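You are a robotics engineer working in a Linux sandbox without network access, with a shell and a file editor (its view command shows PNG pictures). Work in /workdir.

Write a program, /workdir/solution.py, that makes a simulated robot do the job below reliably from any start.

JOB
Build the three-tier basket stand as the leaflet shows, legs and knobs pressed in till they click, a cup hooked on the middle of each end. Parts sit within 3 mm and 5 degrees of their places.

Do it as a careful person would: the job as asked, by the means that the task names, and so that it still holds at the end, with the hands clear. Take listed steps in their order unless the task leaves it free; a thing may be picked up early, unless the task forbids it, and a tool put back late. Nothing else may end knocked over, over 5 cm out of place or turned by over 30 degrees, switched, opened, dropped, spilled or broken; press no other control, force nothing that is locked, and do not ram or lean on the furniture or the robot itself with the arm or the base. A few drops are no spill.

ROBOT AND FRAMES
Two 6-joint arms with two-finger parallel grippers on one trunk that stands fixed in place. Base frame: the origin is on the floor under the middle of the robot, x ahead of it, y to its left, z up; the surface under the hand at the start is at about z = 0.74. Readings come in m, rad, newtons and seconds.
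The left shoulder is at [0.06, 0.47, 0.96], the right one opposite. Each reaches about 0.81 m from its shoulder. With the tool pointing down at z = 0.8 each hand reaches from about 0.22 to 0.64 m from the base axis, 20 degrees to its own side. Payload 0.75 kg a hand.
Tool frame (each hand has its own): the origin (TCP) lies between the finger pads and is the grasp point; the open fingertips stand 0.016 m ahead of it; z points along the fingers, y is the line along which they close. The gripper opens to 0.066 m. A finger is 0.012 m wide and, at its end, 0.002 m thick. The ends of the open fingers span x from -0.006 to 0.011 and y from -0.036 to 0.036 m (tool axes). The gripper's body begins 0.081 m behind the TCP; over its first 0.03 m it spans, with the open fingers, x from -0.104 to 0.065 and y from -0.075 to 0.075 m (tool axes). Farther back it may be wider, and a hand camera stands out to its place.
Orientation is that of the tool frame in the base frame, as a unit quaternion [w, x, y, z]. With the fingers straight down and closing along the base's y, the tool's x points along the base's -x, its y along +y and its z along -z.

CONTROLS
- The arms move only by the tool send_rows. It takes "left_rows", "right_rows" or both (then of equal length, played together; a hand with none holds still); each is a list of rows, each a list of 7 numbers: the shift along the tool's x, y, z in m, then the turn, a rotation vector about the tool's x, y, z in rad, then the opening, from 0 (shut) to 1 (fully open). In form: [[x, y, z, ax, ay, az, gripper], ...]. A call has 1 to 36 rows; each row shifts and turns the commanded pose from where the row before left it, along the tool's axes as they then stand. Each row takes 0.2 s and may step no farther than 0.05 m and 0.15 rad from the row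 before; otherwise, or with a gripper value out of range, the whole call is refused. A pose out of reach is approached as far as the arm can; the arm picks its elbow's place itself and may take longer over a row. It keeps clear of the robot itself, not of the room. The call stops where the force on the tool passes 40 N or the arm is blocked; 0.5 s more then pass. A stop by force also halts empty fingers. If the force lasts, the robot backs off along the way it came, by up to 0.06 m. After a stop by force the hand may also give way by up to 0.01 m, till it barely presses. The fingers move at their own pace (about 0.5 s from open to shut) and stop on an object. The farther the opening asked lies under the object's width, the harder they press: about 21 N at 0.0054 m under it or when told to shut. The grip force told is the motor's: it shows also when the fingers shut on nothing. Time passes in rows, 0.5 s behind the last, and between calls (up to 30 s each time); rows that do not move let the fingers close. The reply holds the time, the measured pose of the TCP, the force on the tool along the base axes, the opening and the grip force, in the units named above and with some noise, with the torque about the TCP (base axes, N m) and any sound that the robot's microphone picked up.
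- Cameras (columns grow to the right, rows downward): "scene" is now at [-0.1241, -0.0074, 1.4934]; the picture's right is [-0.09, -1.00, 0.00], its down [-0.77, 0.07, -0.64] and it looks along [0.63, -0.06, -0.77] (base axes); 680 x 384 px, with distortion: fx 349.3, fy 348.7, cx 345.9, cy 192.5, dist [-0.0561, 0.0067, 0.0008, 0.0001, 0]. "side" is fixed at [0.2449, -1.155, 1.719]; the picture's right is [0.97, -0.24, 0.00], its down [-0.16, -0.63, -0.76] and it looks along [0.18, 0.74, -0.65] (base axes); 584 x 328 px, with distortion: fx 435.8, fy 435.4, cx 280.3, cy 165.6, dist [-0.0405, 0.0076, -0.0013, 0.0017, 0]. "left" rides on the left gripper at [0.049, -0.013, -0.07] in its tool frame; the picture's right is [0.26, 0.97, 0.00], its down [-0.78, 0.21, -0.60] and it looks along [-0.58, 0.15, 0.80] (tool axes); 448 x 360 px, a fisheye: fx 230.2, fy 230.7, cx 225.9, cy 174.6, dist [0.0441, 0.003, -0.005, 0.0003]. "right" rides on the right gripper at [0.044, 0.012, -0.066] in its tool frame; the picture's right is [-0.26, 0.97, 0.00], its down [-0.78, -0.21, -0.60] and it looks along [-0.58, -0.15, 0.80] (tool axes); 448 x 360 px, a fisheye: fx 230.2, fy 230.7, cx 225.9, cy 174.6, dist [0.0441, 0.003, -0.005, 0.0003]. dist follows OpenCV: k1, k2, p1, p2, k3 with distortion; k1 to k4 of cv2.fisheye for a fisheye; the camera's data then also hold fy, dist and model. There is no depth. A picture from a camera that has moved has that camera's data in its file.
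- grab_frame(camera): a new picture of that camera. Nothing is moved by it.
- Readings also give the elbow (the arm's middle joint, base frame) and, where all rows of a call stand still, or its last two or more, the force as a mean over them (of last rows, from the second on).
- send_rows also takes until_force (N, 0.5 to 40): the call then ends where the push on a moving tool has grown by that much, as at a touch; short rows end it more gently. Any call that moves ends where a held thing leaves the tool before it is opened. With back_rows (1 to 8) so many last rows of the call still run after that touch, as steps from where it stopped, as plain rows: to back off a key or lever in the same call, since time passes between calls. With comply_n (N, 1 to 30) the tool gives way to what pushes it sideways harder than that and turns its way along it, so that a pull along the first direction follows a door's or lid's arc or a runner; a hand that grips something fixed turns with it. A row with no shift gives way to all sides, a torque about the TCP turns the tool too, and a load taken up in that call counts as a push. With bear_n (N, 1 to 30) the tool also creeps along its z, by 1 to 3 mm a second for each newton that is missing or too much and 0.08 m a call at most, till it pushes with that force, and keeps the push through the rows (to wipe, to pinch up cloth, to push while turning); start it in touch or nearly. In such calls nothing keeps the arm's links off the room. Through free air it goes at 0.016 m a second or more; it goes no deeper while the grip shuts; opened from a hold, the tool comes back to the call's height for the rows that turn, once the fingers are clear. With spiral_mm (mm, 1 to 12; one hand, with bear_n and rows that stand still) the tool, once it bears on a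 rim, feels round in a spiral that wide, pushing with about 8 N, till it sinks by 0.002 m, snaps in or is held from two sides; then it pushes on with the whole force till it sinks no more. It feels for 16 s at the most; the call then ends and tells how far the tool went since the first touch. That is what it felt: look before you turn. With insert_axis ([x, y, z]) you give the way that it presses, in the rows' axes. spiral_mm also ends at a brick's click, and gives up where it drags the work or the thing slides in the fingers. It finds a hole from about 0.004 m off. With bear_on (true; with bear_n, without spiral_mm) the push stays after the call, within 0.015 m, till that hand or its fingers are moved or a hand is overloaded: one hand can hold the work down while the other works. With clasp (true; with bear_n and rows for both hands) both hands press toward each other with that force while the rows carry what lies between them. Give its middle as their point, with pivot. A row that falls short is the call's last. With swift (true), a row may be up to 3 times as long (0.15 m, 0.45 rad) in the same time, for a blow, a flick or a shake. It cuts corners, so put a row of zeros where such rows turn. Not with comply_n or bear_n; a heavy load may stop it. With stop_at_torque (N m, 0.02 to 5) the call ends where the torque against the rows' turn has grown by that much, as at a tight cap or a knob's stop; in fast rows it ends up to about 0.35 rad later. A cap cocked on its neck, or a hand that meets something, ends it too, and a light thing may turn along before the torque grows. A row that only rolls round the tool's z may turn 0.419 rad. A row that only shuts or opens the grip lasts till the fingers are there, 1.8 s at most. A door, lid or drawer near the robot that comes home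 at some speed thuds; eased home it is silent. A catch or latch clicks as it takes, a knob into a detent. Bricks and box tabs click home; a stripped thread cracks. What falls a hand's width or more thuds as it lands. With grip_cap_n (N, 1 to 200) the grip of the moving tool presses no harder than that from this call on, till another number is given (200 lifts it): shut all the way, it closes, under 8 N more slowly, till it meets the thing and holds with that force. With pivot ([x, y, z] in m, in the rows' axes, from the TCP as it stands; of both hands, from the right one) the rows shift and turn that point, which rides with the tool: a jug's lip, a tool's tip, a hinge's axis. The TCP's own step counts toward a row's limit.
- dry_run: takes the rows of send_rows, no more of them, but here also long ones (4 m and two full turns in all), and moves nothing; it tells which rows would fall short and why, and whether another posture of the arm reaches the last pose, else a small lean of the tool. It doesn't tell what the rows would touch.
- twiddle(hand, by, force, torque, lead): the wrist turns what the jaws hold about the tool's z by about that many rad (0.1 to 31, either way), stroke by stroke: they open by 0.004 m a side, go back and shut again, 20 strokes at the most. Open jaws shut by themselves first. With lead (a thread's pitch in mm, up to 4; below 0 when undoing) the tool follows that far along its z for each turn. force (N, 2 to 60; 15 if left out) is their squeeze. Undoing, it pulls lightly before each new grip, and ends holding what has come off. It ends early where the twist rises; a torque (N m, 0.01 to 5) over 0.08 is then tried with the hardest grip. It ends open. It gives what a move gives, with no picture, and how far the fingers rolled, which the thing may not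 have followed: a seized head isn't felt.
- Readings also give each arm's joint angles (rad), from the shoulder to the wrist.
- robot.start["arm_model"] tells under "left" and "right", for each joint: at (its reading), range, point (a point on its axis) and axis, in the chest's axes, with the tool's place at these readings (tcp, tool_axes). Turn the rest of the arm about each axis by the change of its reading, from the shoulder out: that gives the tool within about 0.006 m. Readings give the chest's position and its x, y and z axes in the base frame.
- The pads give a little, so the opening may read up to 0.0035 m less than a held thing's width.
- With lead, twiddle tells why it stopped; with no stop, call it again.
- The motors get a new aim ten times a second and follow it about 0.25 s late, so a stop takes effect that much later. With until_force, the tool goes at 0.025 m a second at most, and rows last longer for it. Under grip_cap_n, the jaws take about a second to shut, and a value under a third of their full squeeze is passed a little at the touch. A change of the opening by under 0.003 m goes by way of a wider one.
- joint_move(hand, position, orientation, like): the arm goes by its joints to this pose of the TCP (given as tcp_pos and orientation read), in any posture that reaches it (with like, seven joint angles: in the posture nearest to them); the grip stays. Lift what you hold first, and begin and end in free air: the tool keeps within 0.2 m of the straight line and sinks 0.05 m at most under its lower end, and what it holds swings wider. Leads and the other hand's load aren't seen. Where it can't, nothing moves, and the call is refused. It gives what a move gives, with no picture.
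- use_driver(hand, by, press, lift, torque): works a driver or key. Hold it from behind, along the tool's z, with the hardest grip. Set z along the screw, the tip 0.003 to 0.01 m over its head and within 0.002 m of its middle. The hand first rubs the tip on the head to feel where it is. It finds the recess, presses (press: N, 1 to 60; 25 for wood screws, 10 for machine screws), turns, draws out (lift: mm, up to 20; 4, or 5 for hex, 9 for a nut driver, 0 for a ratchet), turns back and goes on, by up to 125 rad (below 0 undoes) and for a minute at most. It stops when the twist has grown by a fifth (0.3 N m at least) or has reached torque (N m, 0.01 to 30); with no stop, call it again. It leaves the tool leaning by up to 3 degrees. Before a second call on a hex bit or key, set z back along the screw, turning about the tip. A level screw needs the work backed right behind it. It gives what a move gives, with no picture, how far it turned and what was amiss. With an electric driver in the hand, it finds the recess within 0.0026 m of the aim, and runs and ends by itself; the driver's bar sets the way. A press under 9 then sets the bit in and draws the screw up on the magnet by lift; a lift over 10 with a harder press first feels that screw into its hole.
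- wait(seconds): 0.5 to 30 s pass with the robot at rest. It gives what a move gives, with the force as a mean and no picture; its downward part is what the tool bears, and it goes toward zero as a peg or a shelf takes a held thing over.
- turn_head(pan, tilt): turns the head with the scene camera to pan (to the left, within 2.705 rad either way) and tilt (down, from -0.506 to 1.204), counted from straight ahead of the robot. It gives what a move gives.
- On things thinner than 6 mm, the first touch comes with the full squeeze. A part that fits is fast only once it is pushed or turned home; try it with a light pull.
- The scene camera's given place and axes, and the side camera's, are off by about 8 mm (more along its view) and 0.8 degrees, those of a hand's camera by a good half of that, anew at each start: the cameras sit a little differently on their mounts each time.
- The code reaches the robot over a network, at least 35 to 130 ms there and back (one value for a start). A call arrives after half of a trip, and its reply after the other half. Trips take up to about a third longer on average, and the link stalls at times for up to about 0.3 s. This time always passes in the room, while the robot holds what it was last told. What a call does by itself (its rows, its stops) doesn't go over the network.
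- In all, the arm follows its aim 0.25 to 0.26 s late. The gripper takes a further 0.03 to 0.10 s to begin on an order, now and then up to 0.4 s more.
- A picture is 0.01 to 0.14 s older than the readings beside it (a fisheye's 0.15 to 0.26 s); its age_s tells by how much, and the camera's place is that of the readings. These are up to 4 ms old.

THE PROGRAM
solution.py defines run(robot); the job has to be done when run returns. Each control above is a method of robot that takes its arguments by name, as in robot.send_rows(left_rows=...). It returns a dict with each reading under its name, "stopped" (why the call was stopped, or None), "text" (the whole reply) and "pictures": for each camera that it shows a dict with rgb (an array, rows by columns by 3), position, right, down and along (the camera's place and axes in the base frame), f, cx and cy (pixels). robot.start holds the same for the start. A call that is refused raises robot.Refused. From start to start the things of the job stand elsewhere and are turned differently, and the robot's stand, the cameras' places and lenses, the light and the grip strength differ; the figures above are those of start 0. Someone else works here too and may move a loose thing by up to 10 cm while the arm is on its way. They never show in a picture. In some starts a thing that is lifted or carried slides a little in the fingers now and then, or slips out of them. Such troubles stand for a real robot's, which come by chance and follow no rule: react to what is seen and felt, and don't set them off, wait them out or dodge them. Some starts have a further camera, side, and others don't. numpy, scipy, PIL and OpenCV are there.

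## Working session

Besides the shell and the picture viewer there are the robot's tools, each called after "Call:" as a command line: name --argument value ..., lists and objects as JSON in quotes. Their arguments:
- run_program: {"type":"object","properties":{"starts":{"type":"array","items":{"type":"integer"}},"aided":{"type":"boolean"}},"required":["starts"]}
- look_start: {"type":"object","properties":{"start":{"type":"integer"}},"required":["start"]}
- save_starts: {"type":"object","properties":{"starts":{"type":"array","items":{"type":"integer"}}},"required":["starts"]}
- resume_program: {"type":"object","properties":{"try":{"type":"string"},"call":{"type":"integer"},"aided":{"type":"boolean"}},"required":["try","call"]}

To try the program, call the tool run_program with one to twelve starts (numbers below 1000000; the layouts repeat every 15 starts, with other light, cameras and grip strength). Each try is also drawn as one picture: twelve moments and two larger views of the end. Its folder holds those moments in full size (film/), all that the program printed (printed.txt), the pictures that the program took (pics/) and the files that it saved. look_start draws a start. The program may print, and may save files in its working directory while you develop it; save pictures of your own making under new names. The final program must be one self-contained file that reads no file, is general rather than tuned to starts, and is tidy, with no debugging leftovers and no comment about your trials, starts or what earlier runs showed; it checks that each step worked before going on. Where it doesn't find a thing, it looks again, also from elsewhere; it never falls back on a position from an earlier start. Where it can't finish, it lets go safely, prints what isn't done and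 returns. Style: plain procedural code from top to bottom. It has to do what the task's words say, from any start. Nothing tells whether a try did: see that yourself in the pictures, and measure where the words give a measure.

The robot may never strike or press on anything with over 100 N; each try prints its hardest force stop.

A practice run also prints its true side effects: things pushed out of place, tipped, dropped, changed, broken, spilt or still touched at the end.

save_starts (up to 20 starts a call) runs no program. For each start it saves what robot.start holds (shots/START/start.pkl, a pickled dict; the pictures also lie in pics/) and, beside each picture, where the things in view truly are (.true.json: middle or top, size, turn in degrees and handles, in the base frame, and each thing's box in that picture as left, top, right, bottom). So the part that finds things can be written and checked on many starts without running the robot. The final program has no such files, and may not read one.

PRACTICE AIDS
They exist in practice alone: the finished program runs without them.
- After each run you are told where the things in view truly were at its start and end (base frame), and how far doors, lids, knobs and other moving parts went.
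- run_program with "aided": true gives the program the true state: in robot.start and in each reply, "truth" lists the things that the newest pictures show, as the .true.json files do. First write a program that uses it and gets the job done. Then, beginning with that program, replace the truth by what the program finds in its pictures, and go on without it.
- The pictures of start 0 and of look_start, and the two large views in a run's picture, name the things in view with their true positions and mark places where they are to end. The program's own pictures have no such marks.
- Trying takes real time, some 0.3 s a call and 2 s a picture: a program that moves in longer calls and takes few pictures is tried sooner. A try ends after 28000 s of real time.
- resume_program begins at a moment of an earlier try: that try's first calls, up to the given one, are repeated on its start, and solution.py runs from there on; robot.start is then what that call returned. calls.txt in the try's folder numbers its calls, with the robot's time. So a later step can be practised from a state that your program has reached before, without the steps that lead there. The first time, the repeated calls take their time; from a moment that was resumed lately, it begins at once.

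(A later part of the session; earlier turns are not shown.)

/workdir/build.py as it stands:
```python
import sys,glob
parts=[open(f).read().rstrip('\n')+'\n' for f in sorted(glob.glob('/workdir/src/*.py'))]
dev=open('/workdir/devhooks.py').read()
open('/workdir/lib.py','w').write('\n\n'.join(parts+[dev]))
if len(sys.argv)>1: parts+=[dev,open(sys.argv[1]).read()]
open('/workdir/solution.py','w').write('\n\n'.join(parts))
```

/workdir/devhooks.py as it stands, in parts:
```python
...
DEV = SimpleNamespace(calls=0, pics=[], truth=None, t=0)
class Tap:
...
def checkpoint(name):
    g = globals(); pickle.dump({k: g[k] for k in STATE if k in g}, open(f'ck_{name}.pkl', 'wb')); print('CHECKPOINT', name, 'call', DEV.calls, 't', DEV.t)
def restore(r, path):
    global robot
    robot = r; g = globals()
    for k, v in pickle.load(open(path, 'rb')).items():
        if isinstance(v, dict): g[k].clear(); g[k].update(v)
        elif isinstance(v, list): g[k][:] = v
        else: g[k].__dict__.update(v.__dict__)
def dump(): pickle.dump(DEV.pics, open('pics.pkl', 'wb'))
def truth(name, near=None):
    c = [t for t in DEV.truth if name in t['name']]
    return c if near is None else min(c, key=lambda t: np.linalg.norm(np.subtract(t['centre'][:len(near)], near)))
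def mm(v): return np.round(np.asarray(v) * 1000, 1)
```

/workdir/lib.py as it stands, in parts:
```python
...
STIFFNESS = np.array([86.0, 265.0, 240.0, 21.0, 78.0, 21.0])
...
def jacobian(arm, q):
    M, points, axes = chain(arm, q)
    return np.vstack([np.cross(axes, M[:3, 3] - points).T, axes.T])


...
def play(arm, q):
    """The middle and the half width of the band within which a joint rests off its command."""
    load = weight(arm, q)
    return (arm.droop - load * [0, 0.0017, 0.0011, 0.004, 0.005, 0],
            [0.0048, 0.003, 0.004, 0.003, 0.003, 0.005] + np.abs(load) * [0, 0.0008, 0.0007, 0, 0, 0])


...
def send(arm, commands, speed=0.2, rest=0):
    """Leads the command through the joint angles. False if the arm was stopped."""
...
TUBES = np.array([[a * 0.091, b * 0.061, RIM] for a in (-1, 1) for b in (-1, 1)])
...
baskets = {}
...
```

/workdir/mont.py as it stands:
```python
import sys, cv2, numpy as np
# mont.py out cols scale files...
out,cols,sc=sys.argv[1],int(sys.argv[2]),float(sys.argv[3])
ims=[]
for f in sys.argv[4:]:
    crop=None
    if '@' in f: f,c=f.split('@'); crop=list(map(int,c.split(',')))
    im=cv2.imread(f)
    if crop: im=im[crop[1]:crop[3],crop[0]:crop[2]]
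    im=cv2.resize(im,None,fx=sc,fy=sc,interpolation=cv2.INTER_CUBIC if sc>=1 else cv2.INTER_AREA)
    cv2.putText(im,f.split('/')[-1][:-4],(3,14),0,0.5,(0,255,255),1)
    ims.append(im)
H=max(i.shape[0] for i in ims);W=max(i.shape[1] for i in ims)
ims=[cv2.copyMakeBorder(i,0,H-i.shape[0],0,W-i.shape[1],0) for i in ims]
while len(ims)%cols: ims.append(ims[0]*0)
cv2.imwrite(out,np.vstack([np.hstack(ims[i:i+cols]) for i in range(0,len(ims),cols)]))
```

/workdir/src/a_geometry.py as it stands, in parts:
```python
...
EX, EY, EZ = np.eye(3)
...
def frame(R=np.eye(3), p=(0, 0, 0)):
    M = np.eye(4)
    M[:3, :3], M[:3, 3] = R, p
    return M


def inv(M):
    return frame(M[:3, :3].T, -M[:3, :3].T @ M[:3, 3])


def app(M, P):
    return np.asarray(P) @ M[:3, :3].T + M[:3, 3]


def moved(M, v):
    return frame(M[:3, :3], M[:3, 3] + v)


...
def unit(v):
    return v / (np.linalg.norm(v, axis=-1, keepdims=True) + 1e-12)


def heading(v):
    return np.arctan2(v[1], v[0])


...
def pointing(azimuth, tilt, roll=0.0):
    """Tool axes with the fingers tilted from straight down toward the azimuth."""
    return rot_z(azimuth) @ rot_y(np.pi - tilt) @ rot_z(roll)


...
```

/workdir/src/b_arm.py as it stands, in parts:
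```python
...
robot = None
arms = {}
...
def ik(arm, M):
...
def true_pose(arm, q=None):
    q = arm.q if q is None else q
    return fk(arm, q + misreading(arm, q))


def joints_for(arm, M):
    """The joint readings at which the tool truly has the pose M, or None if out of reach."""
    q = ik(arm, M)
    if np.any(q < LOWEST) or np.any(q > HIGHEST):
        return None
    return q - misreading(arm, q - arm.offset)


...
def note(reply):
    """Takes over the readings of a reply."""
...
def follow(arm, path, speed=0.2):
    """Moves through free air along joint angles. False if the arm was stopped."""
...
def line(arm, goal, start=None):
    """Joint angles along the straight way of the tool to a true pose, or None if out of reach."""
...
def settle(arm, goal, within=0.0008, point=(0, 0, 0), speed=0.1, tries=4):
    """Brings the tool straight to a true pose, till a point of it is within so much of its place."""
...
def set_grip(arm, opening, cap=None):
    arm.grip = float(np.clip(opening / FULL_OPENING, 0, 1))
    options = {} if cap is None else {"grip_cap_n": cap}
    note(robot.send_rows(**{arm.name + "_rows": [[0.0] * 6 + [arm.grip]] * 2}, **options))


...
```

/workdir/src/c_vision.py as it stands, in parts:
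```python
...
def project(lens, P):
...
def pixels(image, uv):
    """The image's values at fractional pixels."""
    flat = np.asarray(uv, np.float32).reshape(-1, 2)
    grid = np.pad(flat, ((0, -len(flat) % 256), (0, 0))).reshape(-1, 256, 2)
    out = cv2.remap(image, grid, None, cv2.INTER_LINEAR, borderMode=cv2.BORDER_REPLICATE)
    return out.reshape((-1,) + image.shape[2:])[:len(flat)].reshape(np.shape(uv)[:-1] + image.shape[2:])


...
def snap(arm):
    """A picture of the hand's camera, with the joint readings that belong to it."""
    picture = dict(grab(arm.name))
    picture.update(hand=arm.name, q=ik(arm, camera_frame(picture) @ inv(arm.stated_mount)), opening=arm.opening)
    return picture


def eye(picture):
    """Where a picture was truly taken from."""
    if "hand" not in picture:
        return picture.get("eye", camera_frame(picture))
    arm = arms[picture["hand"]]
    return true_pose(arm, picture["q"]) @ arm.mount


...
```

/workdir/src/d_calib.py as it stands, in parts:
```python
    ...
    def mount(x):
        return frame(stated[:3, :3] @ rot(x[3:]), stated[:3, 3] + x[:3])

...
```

```bash
cd /workdir && cat > exp2.py <<'EOF'
def go(a,M,speed=0.2):
    ok=follow(a,line(a,M),speed); return ok
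def run(r):
    r=Tap(r); DEV.truth=r.start.get('truth'); restore(r,'/workdir/runs/008_start0/ck_cal.pkl'); note(r.start)
    a=arms['right']; b=arms['left']
    # cup views
    cup=np.array([0.508,-0.568,0.762])
    def view(a,tgt,az,tilt,d,roll=0):
        R=pointing(az,tilt,roll); v=R@a.mount[:3,:3]@np.array([0,-0.2,0.98]); p=tgt-v*d-R@a.mount[:3,3]
        q=joints_for(a,frame(R,p))
        if q is None: print('no',az,tilt); return
        print('view',mm(p)); follow(a,[q]); robot.wait(seconds=0.5); return snap(a)
    az=heading(cup-a.shoulder)
    view(a,cup,az,-0.5,0.17); view(a,cup,az,0.0,0.16); view(a,cup,az-0.9,0.3,0.17)
    follow(a,[joints_for(a,frame(pointing(0,0.3),[0.45,-0.45,0.95]))])
    leg=np.array([0.565,-0.255,0.810]); az=heading(leg-a.shoulder); R=pointing(az,0.75)
    G=frame(R,leg-R@[0.003,0,0])
    for d in (0.12,0.07,0.035):
        settle(a,moved(G,-d*np.array([np.cos(az),np.sin(az),-0.6]))); snap(a)
    settle(a,G); snap(a); print('at',mm(true_pose(a)[:3,3]-G[:3,3]),a.force)
    set_grip(a,0); print(DEV.reply['text']); snap(a)
    for h in (0.005,0.02,0.07):
        follow(a,line(a,moved(G,h*EZ)),0.05); print(h,a.force,a.opening); snap(a); print(truth('leg',[0.565,-0.255]))
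    checkpoint('leg'); dump()
EOF
python3 build.py exp2.py
```

```text
(no output)
```

Call:
resume_program --try "008_start0" --call 53 --aided true

```text
start 0: the program ran to its end; ended at 246 s after 46 calls; force stops 0; side effects: none; picture: runs/009_start0/film.png
truly, at the start (base frame, m): yellow tier basket middle [0.403, 0.241, 0.766], turned -47.0 degrees; green tier basket middle [0.41, -0.365, 0.766], turned -90.0 degrees; hook-on cup middle [0.508, -0.568, 0.762], turned -168.0 degrees; hook-on cup middle [0.662, 0.276, 0.762], turned -15.0 degrees; push-in leg middle [0.565, 0.035, 0.793], turned -90.0 degrees; push-in leg middle [0.565, 0.082, 0.793], turned -90.0 degrees; push-in leg middle [0.565, 0.129, 0.793], turned -90.0 degrees; push-in leg middle [0.565, 0.176, 0.793], turned -90.0 degrees; push-in leg middle [0.565, -0.255, 0.793], turned -90.0 degrees; push-in leg middle [0.565, -0.302, 0.793], turned -90.0 degrees; push-in leg middle [0.565, -0.349, 0.793], turned -90.0 degrees; push-in leg middle [0.565, -0.396, 0.793], turned -90.0 degrees; corner knob middle [0.597, -0.101, 0.764], turned -159.0 degrees; corner knob middle [0.311, -0.243, 0.764], turned -24.0 degrees; corner knob middle [0.448, 0.022, 0.764], turned -152.0 degrees; corner knob middle [0.401, -0.062, 0.764], turned 9.0 degrees
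truly, at the end (base frame, m): yellow tier basket middle [0.403, 0.241, 0.766], turned -47.0 degrees; green tier basket middle [0.41, -0.365, 0.766], turned -90.0 degrees; hook-on cup middle [0.508, -0.568, 0.762], turned -168.0 degrees; hook-on cup middle [0.662, 0.276, 0.762], turned -15.0 degrees; push-in leg middle [0.565, 0.035, 0.793], turned -90.0 degrees; push-in leg middle [0.565, 0.082, 0.793], turned -90.0 degrees; push-in leg middle [0.565, 0.129, 0.793], turned -90.0 degrees; push-in leg middle [0.565, 0.176, 0.793], turned -90.0 degrees; push-in leg middle [0.527, -0.276, 0.762], turned -55.0 degrees; push-in leg middle [0.573, -0.306, 0.795], turned -98.0 degrees; push-in leg middle [0.565, -0.349, 0.793], turned -90.0 degrees; push-in leg middle [0.565, -0.396, 0.793], turned -90.0 degrees; corner knob middle [0.597, -0.101, 0.764], turned -159.0 degrees; corner knob middle [0.311, -0.243, 0.764], turned -24.0 degrees; corner knob middle [0.448, 0.022, 0.764], turned -152.0 degrees; corner knob middle [0.401, -0.062, 0.764], turned 8.0 degrees
view [ 521.7 -569.5  831.1]
view [ 491.5 -564.   820.2]
view [ 491.7 -531.4  820. ]
at [ 4.6 13.8 10.6] [ 2.4  0.6 -0.9]
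t: 218.3
left_tcp_pos: [0.3296, 0.4513, 1.0488]
left_orientation: [0.001, 0.148, 0.989, 0.0]
left_force: [0.1, 0.2, -0.1]
left_mean force: [-0.06, 0.2, 0.03]
left_torque: [0.02, 0.02, 0.0]
left_opening: 0.066
left_grip_force: 0.1
left_joint angles: [0.068, -0.293, 0.0, 1.916, 0.0, 1.517, -0.23]
left_elbow: [0.0301, 0.472, 1.2642]
right_tcp_pos: [0.5764, -0.2536, 0.8242]
right_orientation: [0.385, -0.186, 0.899, 0.097]
right_force: [2.0, -1.0, 0.0]
right_mean force: [2.26, 0.76, -0.77]
right_torque: [-0.08, 0.07, -0.05]
right_opening: 0.0114
right_grip_force: 21.5
right_joint angles: [0.379, 0.565, 0.0, 1.829, -0.668, -0.086, 0.658]
right_elbow: [0.2559, -0.3921, 1.1809]
right joints allow a turn about the tool's z of: [2.618, -3.84]
chest position: [0.0001, 0.0001, 0.9601]
chest axes: [[1.0, 0.0, 0.0], [0.0, 1.0, 0.0], [0.0, 0.0, 1.0]]
head pan, tilt: [-0.089, 0.88]
0.005 [ 0.1  0.  10.7] 0.0106
{'name': 'push-in leg', 'centre': [0.551, -0.26, 0.794], 'size': [0.02, 0.02, 0.086], 'yaw': -93.0, 'tilt': 23, 'foot_top_z': [0.75, 0.839]}
The right arm was stopped: stopped in row 8 (right hand): the held thing left the tool; the commanded pose is now the measured one
0.02 [-0.3  0.7  0.4] 0.0
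{'name': 'push-in leg', 'centre': [0.527, -0.276, 0.762], 'size': [0.02, 0.02, 0.086], 'yaw': -55.0, 'tilt': 100, 'foot_top_z': [0.741, 0.783]}
0.07 [ 0.8 -0.8 -2.6] 0.0
{'name': 'push-in leg', 'centre': [0.527, -0.276, 0.762], 'size': [0.02, 0.02, 0.086], 'yaw': -55.0, 'tilt': 100, 'foot_top_z': [0.741, 0.783]}
CHECKPOINT leg call 46 t 245.7
```

```bash
cd /workdir && ls runs/009_start0/pics | grep png; python3 mont.py tmp/m.png 3 1.2 $(ls runs/009_start0/pics/*_right.png | tail -11 | head -6)
```

```text
071_right.png
074_right.png
078_right.png
091_right.png
098_right.png
109_right.png
115_right.png
117_right.png
121_right.png
124_right.png
126_right.png
```

View /workdir/tmp/m.png

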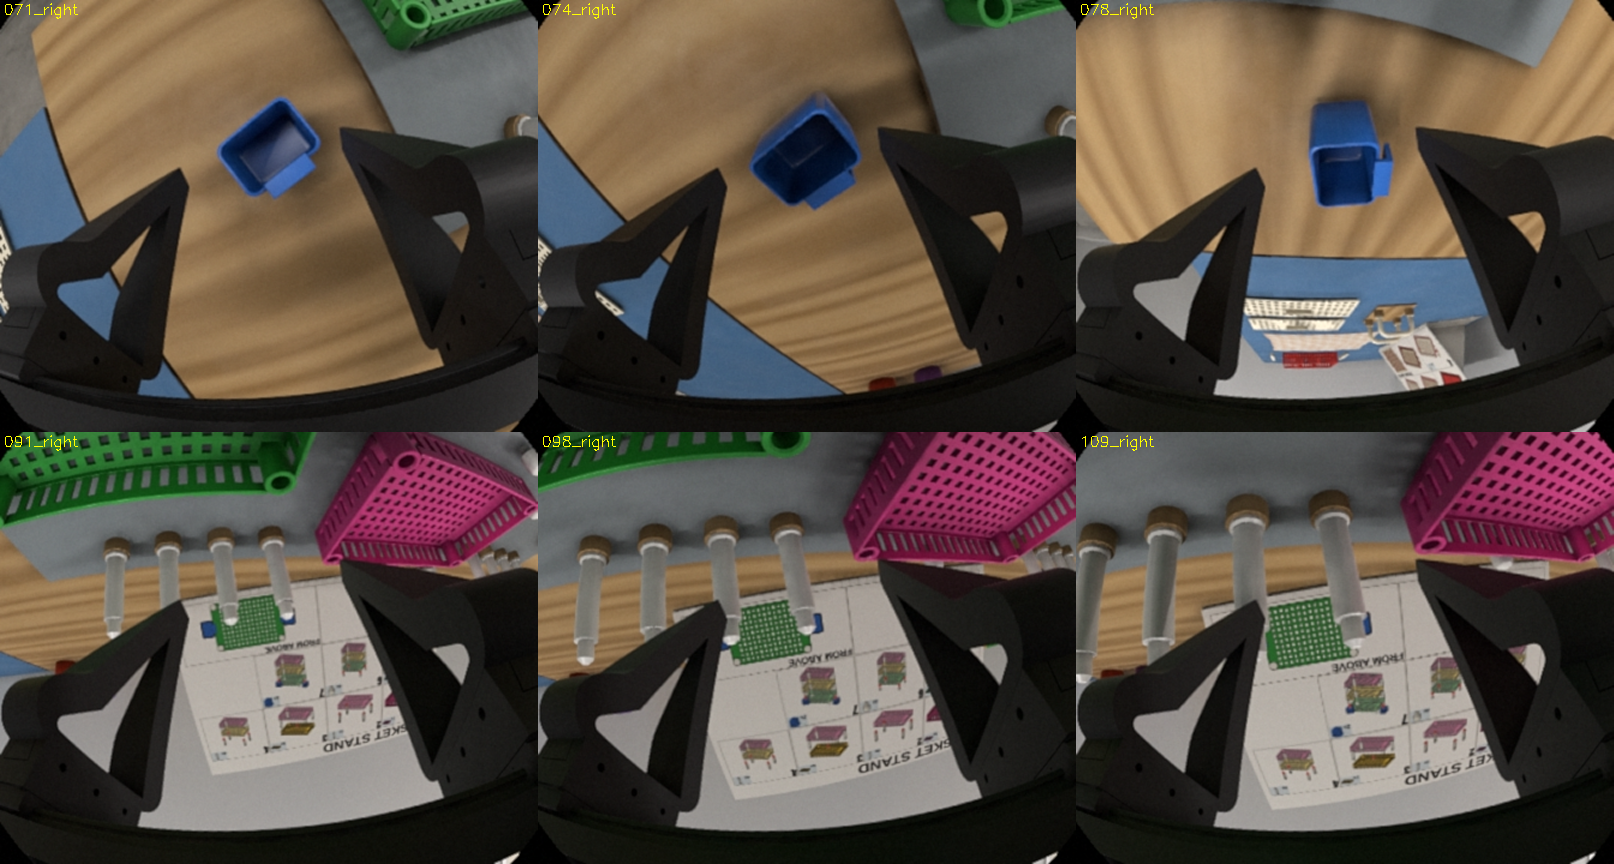

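```bash
cd /workdir && cat >> devhooks.py <<'EOF'
def go(a,M,speed=0.2):
    assert joints_for(a,M) is not None, ('unreachable',ik(a,M))
    return follow(a,line(a,M),speed)
def jgo(a,M,speed=0.2):
    q=joints_for(a,M); assert q is not None, ('unreachable',ik(a,M))
    return follow(a,[q],speed)
def resume(r,path):
    r=Tap(r); DEV.truth=r.start.get('truth'); restore(r,'/workdir/runs/'+path); note(r.start); return r
def rectify(pic,origin,e1,e2,w,h,step=0.0002):
    x,y=np.meshgrid(np.arange(-w,w+1e-9,step),np.arange(h,-h-1e-9,-step))
    P=np.asarray(origin)+x[...,None]*e1+y[...,None]*e2
    im=np.ascontiguousarray(pixels(pic['rgb'],project(pic,app(inv(eye(pic)),P))))
    for k in range(-int(h*100),int(h*100)+1):
        v=int(round((h-k*0.01)/step)); cv2.line(im,(0,v),(8,v),(255,255,0),1); cv2.putText(im,'%.0f'%(np.dot(origin,e2)*1000+k*10),(9,v+4),0,0.35,(255,255,0),1)
    for k in range(-int(w*100),int(w*100)+1):
        u=int(round((w+k*0.01)/step)); cv2.line(im,(u,0),(u,8),(255,255,0),1)
    return im
def side_view(pic,c,w,h,step=0.0002):
    d=unit((np.asarray(c)-eye(pic)[:3,3])*[1,1,0]); return rectify(pic,c,np.cross(d,EZ),EZ,w,h,step)
def save_row(name,ims):
    H=max(i.shape[0] for i in ims); cv2.imwrite(name,np.hstack([np.pad(i,((0,H-i.shape[0]),(0,3),(0,0))) for i in ims])[...,::-1])
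EOF
cat > exp3.py <<'EOF'
def run(r):
    r=resume(r,'008_start0/ck_cal.pkl')
    a=arms['right']; b=arms['left']
    leg=np.array([0.565,-0.255,0.806]); az=heading(leg-a.shoulder); R=pointing(az,0.5)
    G=frame(R,leg-R@[0.003,0,0])
    jgo(a,moved(G,[-0.05,-0.02,0.12]))
    for d in (0.06,0.035):
        settle(a,moved(G,-d*np.array([np.cos(az),np.sin(az),-0.8]))); snap(a)
    settle(a,G); snap(a); print('at',mm(true_pose(a)[:3,3]-G[:3,3]),a.force,a.q)
    set_grip(a,0); print(a.opening); snap(a)
    for h in (0.005,0.02,0.07):
        go(a,moved(G,h*EZ),0.05); print(h,a.force,a.opening); snap(a); print(truth('leg',[0.565,-0.255]), mm(true_pose(a)[:3,3]))
    checkpoint('leg'); dump()
EOF
python3 build.py exp3.py
```

```text
(no output)
```

Call:
resume_program --try "008_start0" --call 53 --aided true

```text
start 0: the program ran to its end; ended at 109 s after 17 calls; force stops 0; side effects: tr leg4 is still touched; picture: runs/010_start0/film.png
truly, at the start (base frame, m): yellow tier basket middle [0.403, 0.241, 0.766], turned -47.0 degrees; green tier basket middle [0.41, -0.365, 0.766], turned -90.0 degrees; hook-on cup middle [0.508, -0.568, 0.762], turned -168.0 degrees; hook-on cup middle [0.662, 0.276, 0.762], turned -15.0 degrees; push-in leg middle [0.565, 0.035, 0.793], turned -90.0 degrees; push-in leg middle [0.565, 0.082, 0.793], turned -90.0 degrees; push-in leg middle [0.565, 0.129, 0.793], turned -90.0 degrees; push-in leg middle [0.565, 0.176, 0.793], turned -90.0 degrees; push-in leg middle [0.565, -0.255, 0.793], turned -90.0 degrees; push-in leg middle [0.565, -0.302, 0.793], turned -90.0 degrees; push-in leg middle [0.565, -0.349, 0.793], turned -90.0 degrees; push-in leg middle [0.565, -0.396, 0.793], turned -90.0 degrees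; corner knob middle [0.597, -0.101, 0.764], turned -159.0 degrees; corner knob middle [0.311, -0.243, 0.764], turned -24.0 degrees; corner knob middle [0.448, 0.022, 0.764], turned -152.0 degrees; corner knob middle [0.401, -0.062, 0.764], turned 9.0 degrees
truly, at the end (base frame, m): yellow tier basket middle [0.403, 0.241, 0.766], turned -47.0 degrees; green tier basket middle [0.41, -0.365, 0.766], turned -90.0 degrees; hook-on cup middle [0.508, -0.568, 0.762], turned -168.0 degrees; hook-on cup middle [0.662, 0.276, 0.762], turned -15.0 degrees; push-in leg middle [0.565, 0.035, 0.793], turned -90.0 degrees; push-in leg middle [0.565, 0.082, 0.793], turned -90.0 degrees; push-in leg middle [0.565, 0.129, 0.793], turned -90.0 degrees; push-in leg middle [0.565, 0.176, 0.793], turned -90.0 degrees; push-in leg middle [0.565, -0.258, 0.863], turned -88.0 degrees; push-in leg middle [0.573, -0.309, 0.796], turned -94.0 degrees; push-in leg middle [0.565, -0.349, 0.793], turned -90.0 degrees; push-in leg middle [0.565, -0.396, 0.793], turned -90.0 degrees; corner knob middle [0.597, -0.101, 0.764], turned -158.0 degrees; corner knob middle [0.311, -0.243, 0.764], turned -24.0 degrees; corner knob middle [0.448, 0.022, 0.764], turned -152.0 degrees; corner knob middle [0.401, -0.062, 0.764], turned 9.0 degrees
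at [ 0.1 -0.7 -0.2] [-3.4 -1.1 -0.1] [ 0.4  0.6  1.6  0.1  0.4 -0.1]
0.0149
0.005 [ 3.7  0.8 -1. ] 0.0147
{'name': 'push-in leg', 'centre': [0.565, -0.258, 0.797], 'size': [0.02, 0.02, 0.086], 'yaw': -88.0, 'tilt': 3, 'foot_top_z': [0.754, 0.841]} [ 566.5 -254.2  811.3]
0.02 [ 1.1  1.5 -1.7] 0.0145
{'name': 'push-in leg', 'centre': [0.567, -0.258, 0.814], 'size': [0.02, 0.02, 0.086], 'yaw': -88.0, 'tilt': 3, 'foot_top_z': [0.77, 0.857]} [ 568.5 -254.5  827.7]
0.07 [ 0.  -0.6 -2.5] 0.0145
{'name': 'push-in leg', 'centre': [0.565, -0.258, 0.863], 'size': [0.02, 0.02, 0.086], 'yaw': -88.0, 'tilt': 3, 'foot_top_z': [0.82, 0.907]} [ 566.9 -254.5  877.8]
CHECKPOINT leg call 17 t 109.1
```

```bash
cd /workdir && python3 mont.py tmp/m.png 3 1.2 $(ls runs/010_start0/pics/*_right.png | tail -7 | sed -n '2,7p')
```

```text
(no output)
```

View /workdir/tmp/m.png

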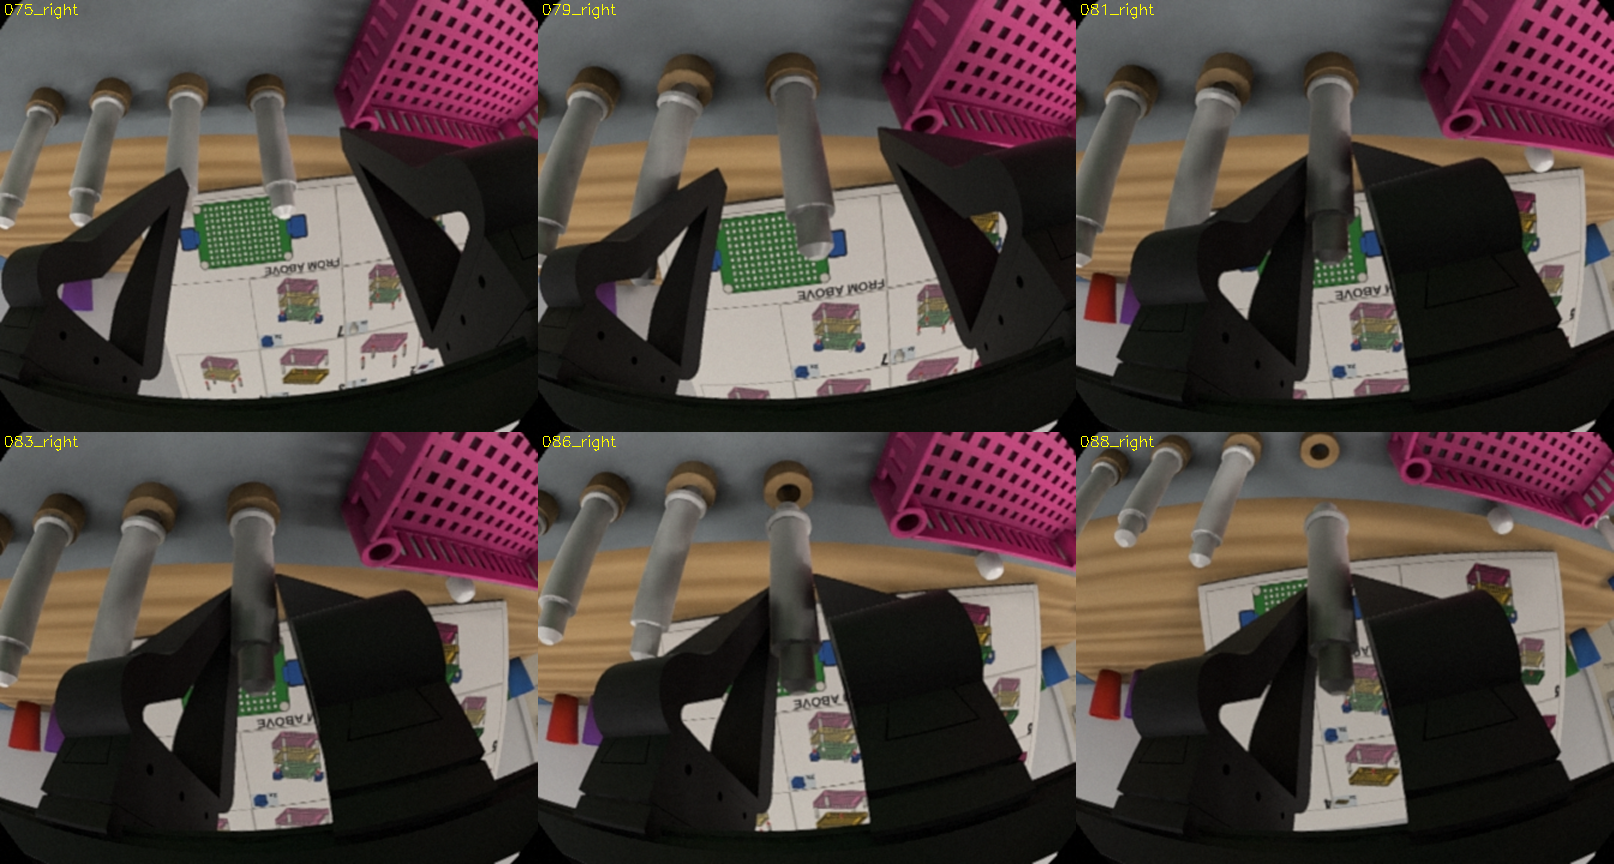

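```bash
cd /workdir && cat > an1.py <<'EOF'
from lib import *
import lib
restore(None,'runs/010_start0/ck_leg.pkl')
P=pickle.load(open('runs/010_start0/pics.pkl','rb')); Q=pickle.load(open('runs/009_start0/pics.pkl','rb'))
c=[0.565,-0.2535,0.795]
save_row('tmp/m.png',[side_view(p,c,0.02,0.06,0.00015) for p in (Q[4],Q[5],P[0],P[1],P[2])])
EOF
python3 an1.py
cat > exp4.py <<'EOF'
def push(a,F,q0):
    return q0+play(a,q0)[0]+jacobian(a,q0)[:3].T@F/STIFFNESS
def run(r):
    r=resume(r,'010_start0/ck_leg.pkl')
    a=arms['right']; b=arms['left']
    leg=np.array([0.565,-0.255,0.806]); az=heading(leg-a.shoulder); R=pointing(az,0.5)
    G=frame(R,leg-R@[0.003,0,0]); tip=app(inv(G),[0.565,-0.2545,0.750])
    hole=app(baskets['pink'],TUBES[3]); print(mm(hole))
    R=pointing(heading(hole-a.shoulder),0.5); H=frame(R,hole-R@tip)
    q=joints_for(b,frame(pointing(-1.2,0.9),[0.47,-0.06,0.86])); print(q)
    follow(b,[joints_for(b,frame(pointing(-1.0,0.6),[0.42,0.05,0.98]))])
    if q is not None: follow(b,[q])
    jgo(a,moved(H,0.03*EZ)); settle(a,moved(H,0.004*EZ),point=tip); snap(a); snap(b); print(truth('leg',hole[:2]))
    for z in(0,-0.004,-0.008,-0.011):
        go(a,moved(H,z*EZ),0.03); print(z,mm(app(true_pose(a),tip)-hole),a.force)
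    snap(a); snap(b); print(truth('leg',hole[:2]))
    checkpoint('in')
    for F in(5,10,15,20,25,30):
        send(a,[push(a,-F*EZ,a.q)],0.03,rest=2); print(F,mm(app(true_pose(a),tip)-hole),a.force,DEV.reply['stopped'],[k for k in DEV.reply if not k.startswith(('left','right','chest'))],DEV.reply['text'].splitlines()[-1])
    snap(a); snap(b); print(truth('leg',hole[:2]))
    dump()
EOF
python3 build.py exp4.py
```

```text
(no output)
```

View /workdir/tmp/m.png

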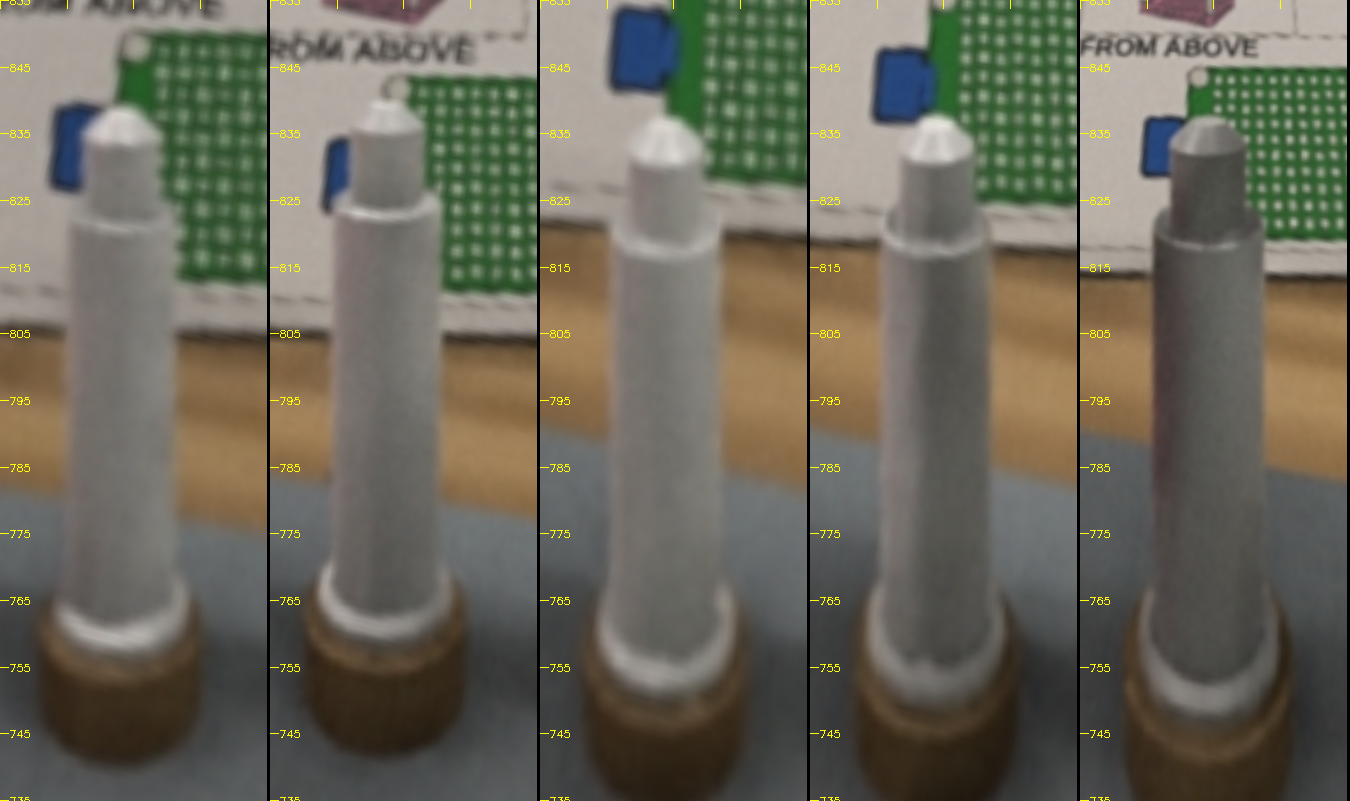

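Call:
resume_program --try "010_start0" --call 70 --aided true

```text
start 0: the program ran to its end; ended at 136 s after 23 calls; force stops 0; side effects: tr leg4 is still touched; picture: runs/011_start0/film.png
truly, at the start (base frame, m): yellow tier basket middle [0.403, 0.241, 0.766], turned -47.0 degrees; green tier basket middle [0.41, -0.365, 0.766], turned -90.0 degrees; hook-on cup middle [0.508, -0.568, 0.762], turned -168.0 degrees; hook-on cup middle [0.662, 0.276, 0.762], turned -15.0 degrees; push-in leg middle [0.565, 0.035, 0.793], turned -90.0 degrees; push-in leg middle [0.565, 0.082, 0.793], turned -90.0 degrees; push-in leg middle [0.565, 0.129, 0.793], turned -90.0 degrees; push-in leg middle [0.565, 0.176, 0.793], turned -90.0 degrees; push-in leg middle [0.565, -0.255, 0.793], turned -90.0 degrees; push-in leg middle [0.565, -0.302, 0.793], turned -90.0 degrees; push-in leg middle [0.565, -0.349, 0.793], turned -90.0 degrees; push-in leg middle [0.565, -0.396, 0.793], turned -90.0 degrees; corner knob middle [0.597, -0.101, 0.764], turned -159.0 degrees; corner knob middle [0.311, -0.243, 0.764], turned -24.0 degrees; corner knob middle [0.448, 0.022, 0.764], turned -152.0 degrees; corner knob middle [0.401, -0.062, 0.764], turned 9.0 degrees
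truly, at the end (base frame, m): yellow tier basket middle [0.403, 0.241, 0.766], turned -47.0 degrees; green tier basket middle [0.41, -0.365, 0.766], turned -90.0 degrees; hook-on cup middle [0.508, -0.568, 0.762], turned -168.0 degrees; hook-on cup middle [0.662, 0.276, 0.762], turned -15.0 degrees; push-in leg middle [0.565, 0.035, 0.793], turned -90.0 degrees; push-in leg middle [0.565, 0.082, 0.793], turned -90.0 degrees; push-in leg middle [0.565, 0.129, 0.793], turned -90.0 degrees; push-in leg middle [0.565, 0.176, 0.793], turned -90.0 degrees; push-in leg middle [0.557, -0.202, 0.815], turned -82.0 degrees; push-in leg middle [0.573, -0.308, 0.796], turned -95.0 degrees; push-in leg middle [0.565, -0.349, 0.793], turned -90.0 degrees; push-in leg middle [0.565, -0.396, 0.793], turned -90.0 degrees; corner knob middle [0.597, -0.101, 0.764], turned -159.0 degrees; corner knob middle [0.311, -0.243, 0.764], turned -24.0 degrees; corner knob middle [0.448, 0.022, 0.764], turned -152.0 degrees; corner knob middle [0.401, -0.062, 0.764], turned 8.0 degrees
[ 558.3 -198.3  784.4]
[ 0.8  0.8  1.3  1.   0.3 -1.2]
{'name': 'push-in leg', 'centre': [0.56, -0.201, 0.832], 'size': [0.02, 0.02, 0.086], 'yaw': -82.0, 'tilt': 2, 'foot_top_z': [0.789, 0.876]}
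0 [1.8 0.  0.8] [0.5 0.9 0.8]
-0.004 [ 0.2 -1.7 -2.9] [-1.5 -1.9  3.2]
-0.008 [ 1.1  2.  -6.7] [-0.3  0.3  0.5]
-0.011 [ -0.9   0.3 -11.2] [0.8 0.1 1.2]
{'name': 'push-in leg', 'centre': [0.559, -0.201, 0.817], 'size': [0.02, 0.02, 0.086], 'yaw': -82.0, 'tilt': 2, 'foot_top_z': [0.773, 0.86]}
CHECKPOINT in call 15 t 126.6
5 [ -3.   -1.3 -12.6] [-0.3 -0.4  1.6] None ['stopped', 'text', 't', 'head pan, tilt', 'heard', 'truth', 'pictures'] heard: snap
10 [ -3.1  -0.3 -12.8] [3.1 2.3 8.3] None ['stopped', 'text', 't', 'head pan, tilt', 'truth', 'pictures'] head pan, tilt: [-0.089, 0.88]
15 [ -3.1  -0.5 -12.8] [ 5.6  3.3 11.9] None ['stopped', 'text', 't', 'head pan, tilt', 'truth', 'pictures'] head pan, tilt: [-0.089, 0.88]
20 [ -3.1  -0.6 -12.9] [ 5.7  2.6 16.3] None ['stopped', 'text', 't', 'head pan, tilt', 'truth', 'pictures'] head pan, tilt: [-0.089, 0.88]
25 [ -4.5  -1.6 -17.2] [ 5.6  4.  15.9] None ['stopped', 'text', 't', 'head pan, tilt', 'truth', 'pictures'] head pan, tilt: [-0.089, 0.88]
30 [ -9.7  -4.3 -28.9] [ 7.8  4.9 15.6] None ['stopped', 'text', 't', 'head pan, tilt', 'truth', 'pictures'] head pan, tilt: [-0.089, 0.88]
{'name': 'push-in leg', 'centre': [0.557, -0.202, 0.815], 'size': [0.02, 0.02, 0.086], 'yaw': -82.0, 'tilt': 0, 'foot_top_z': [0.772, 0.858]}
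```

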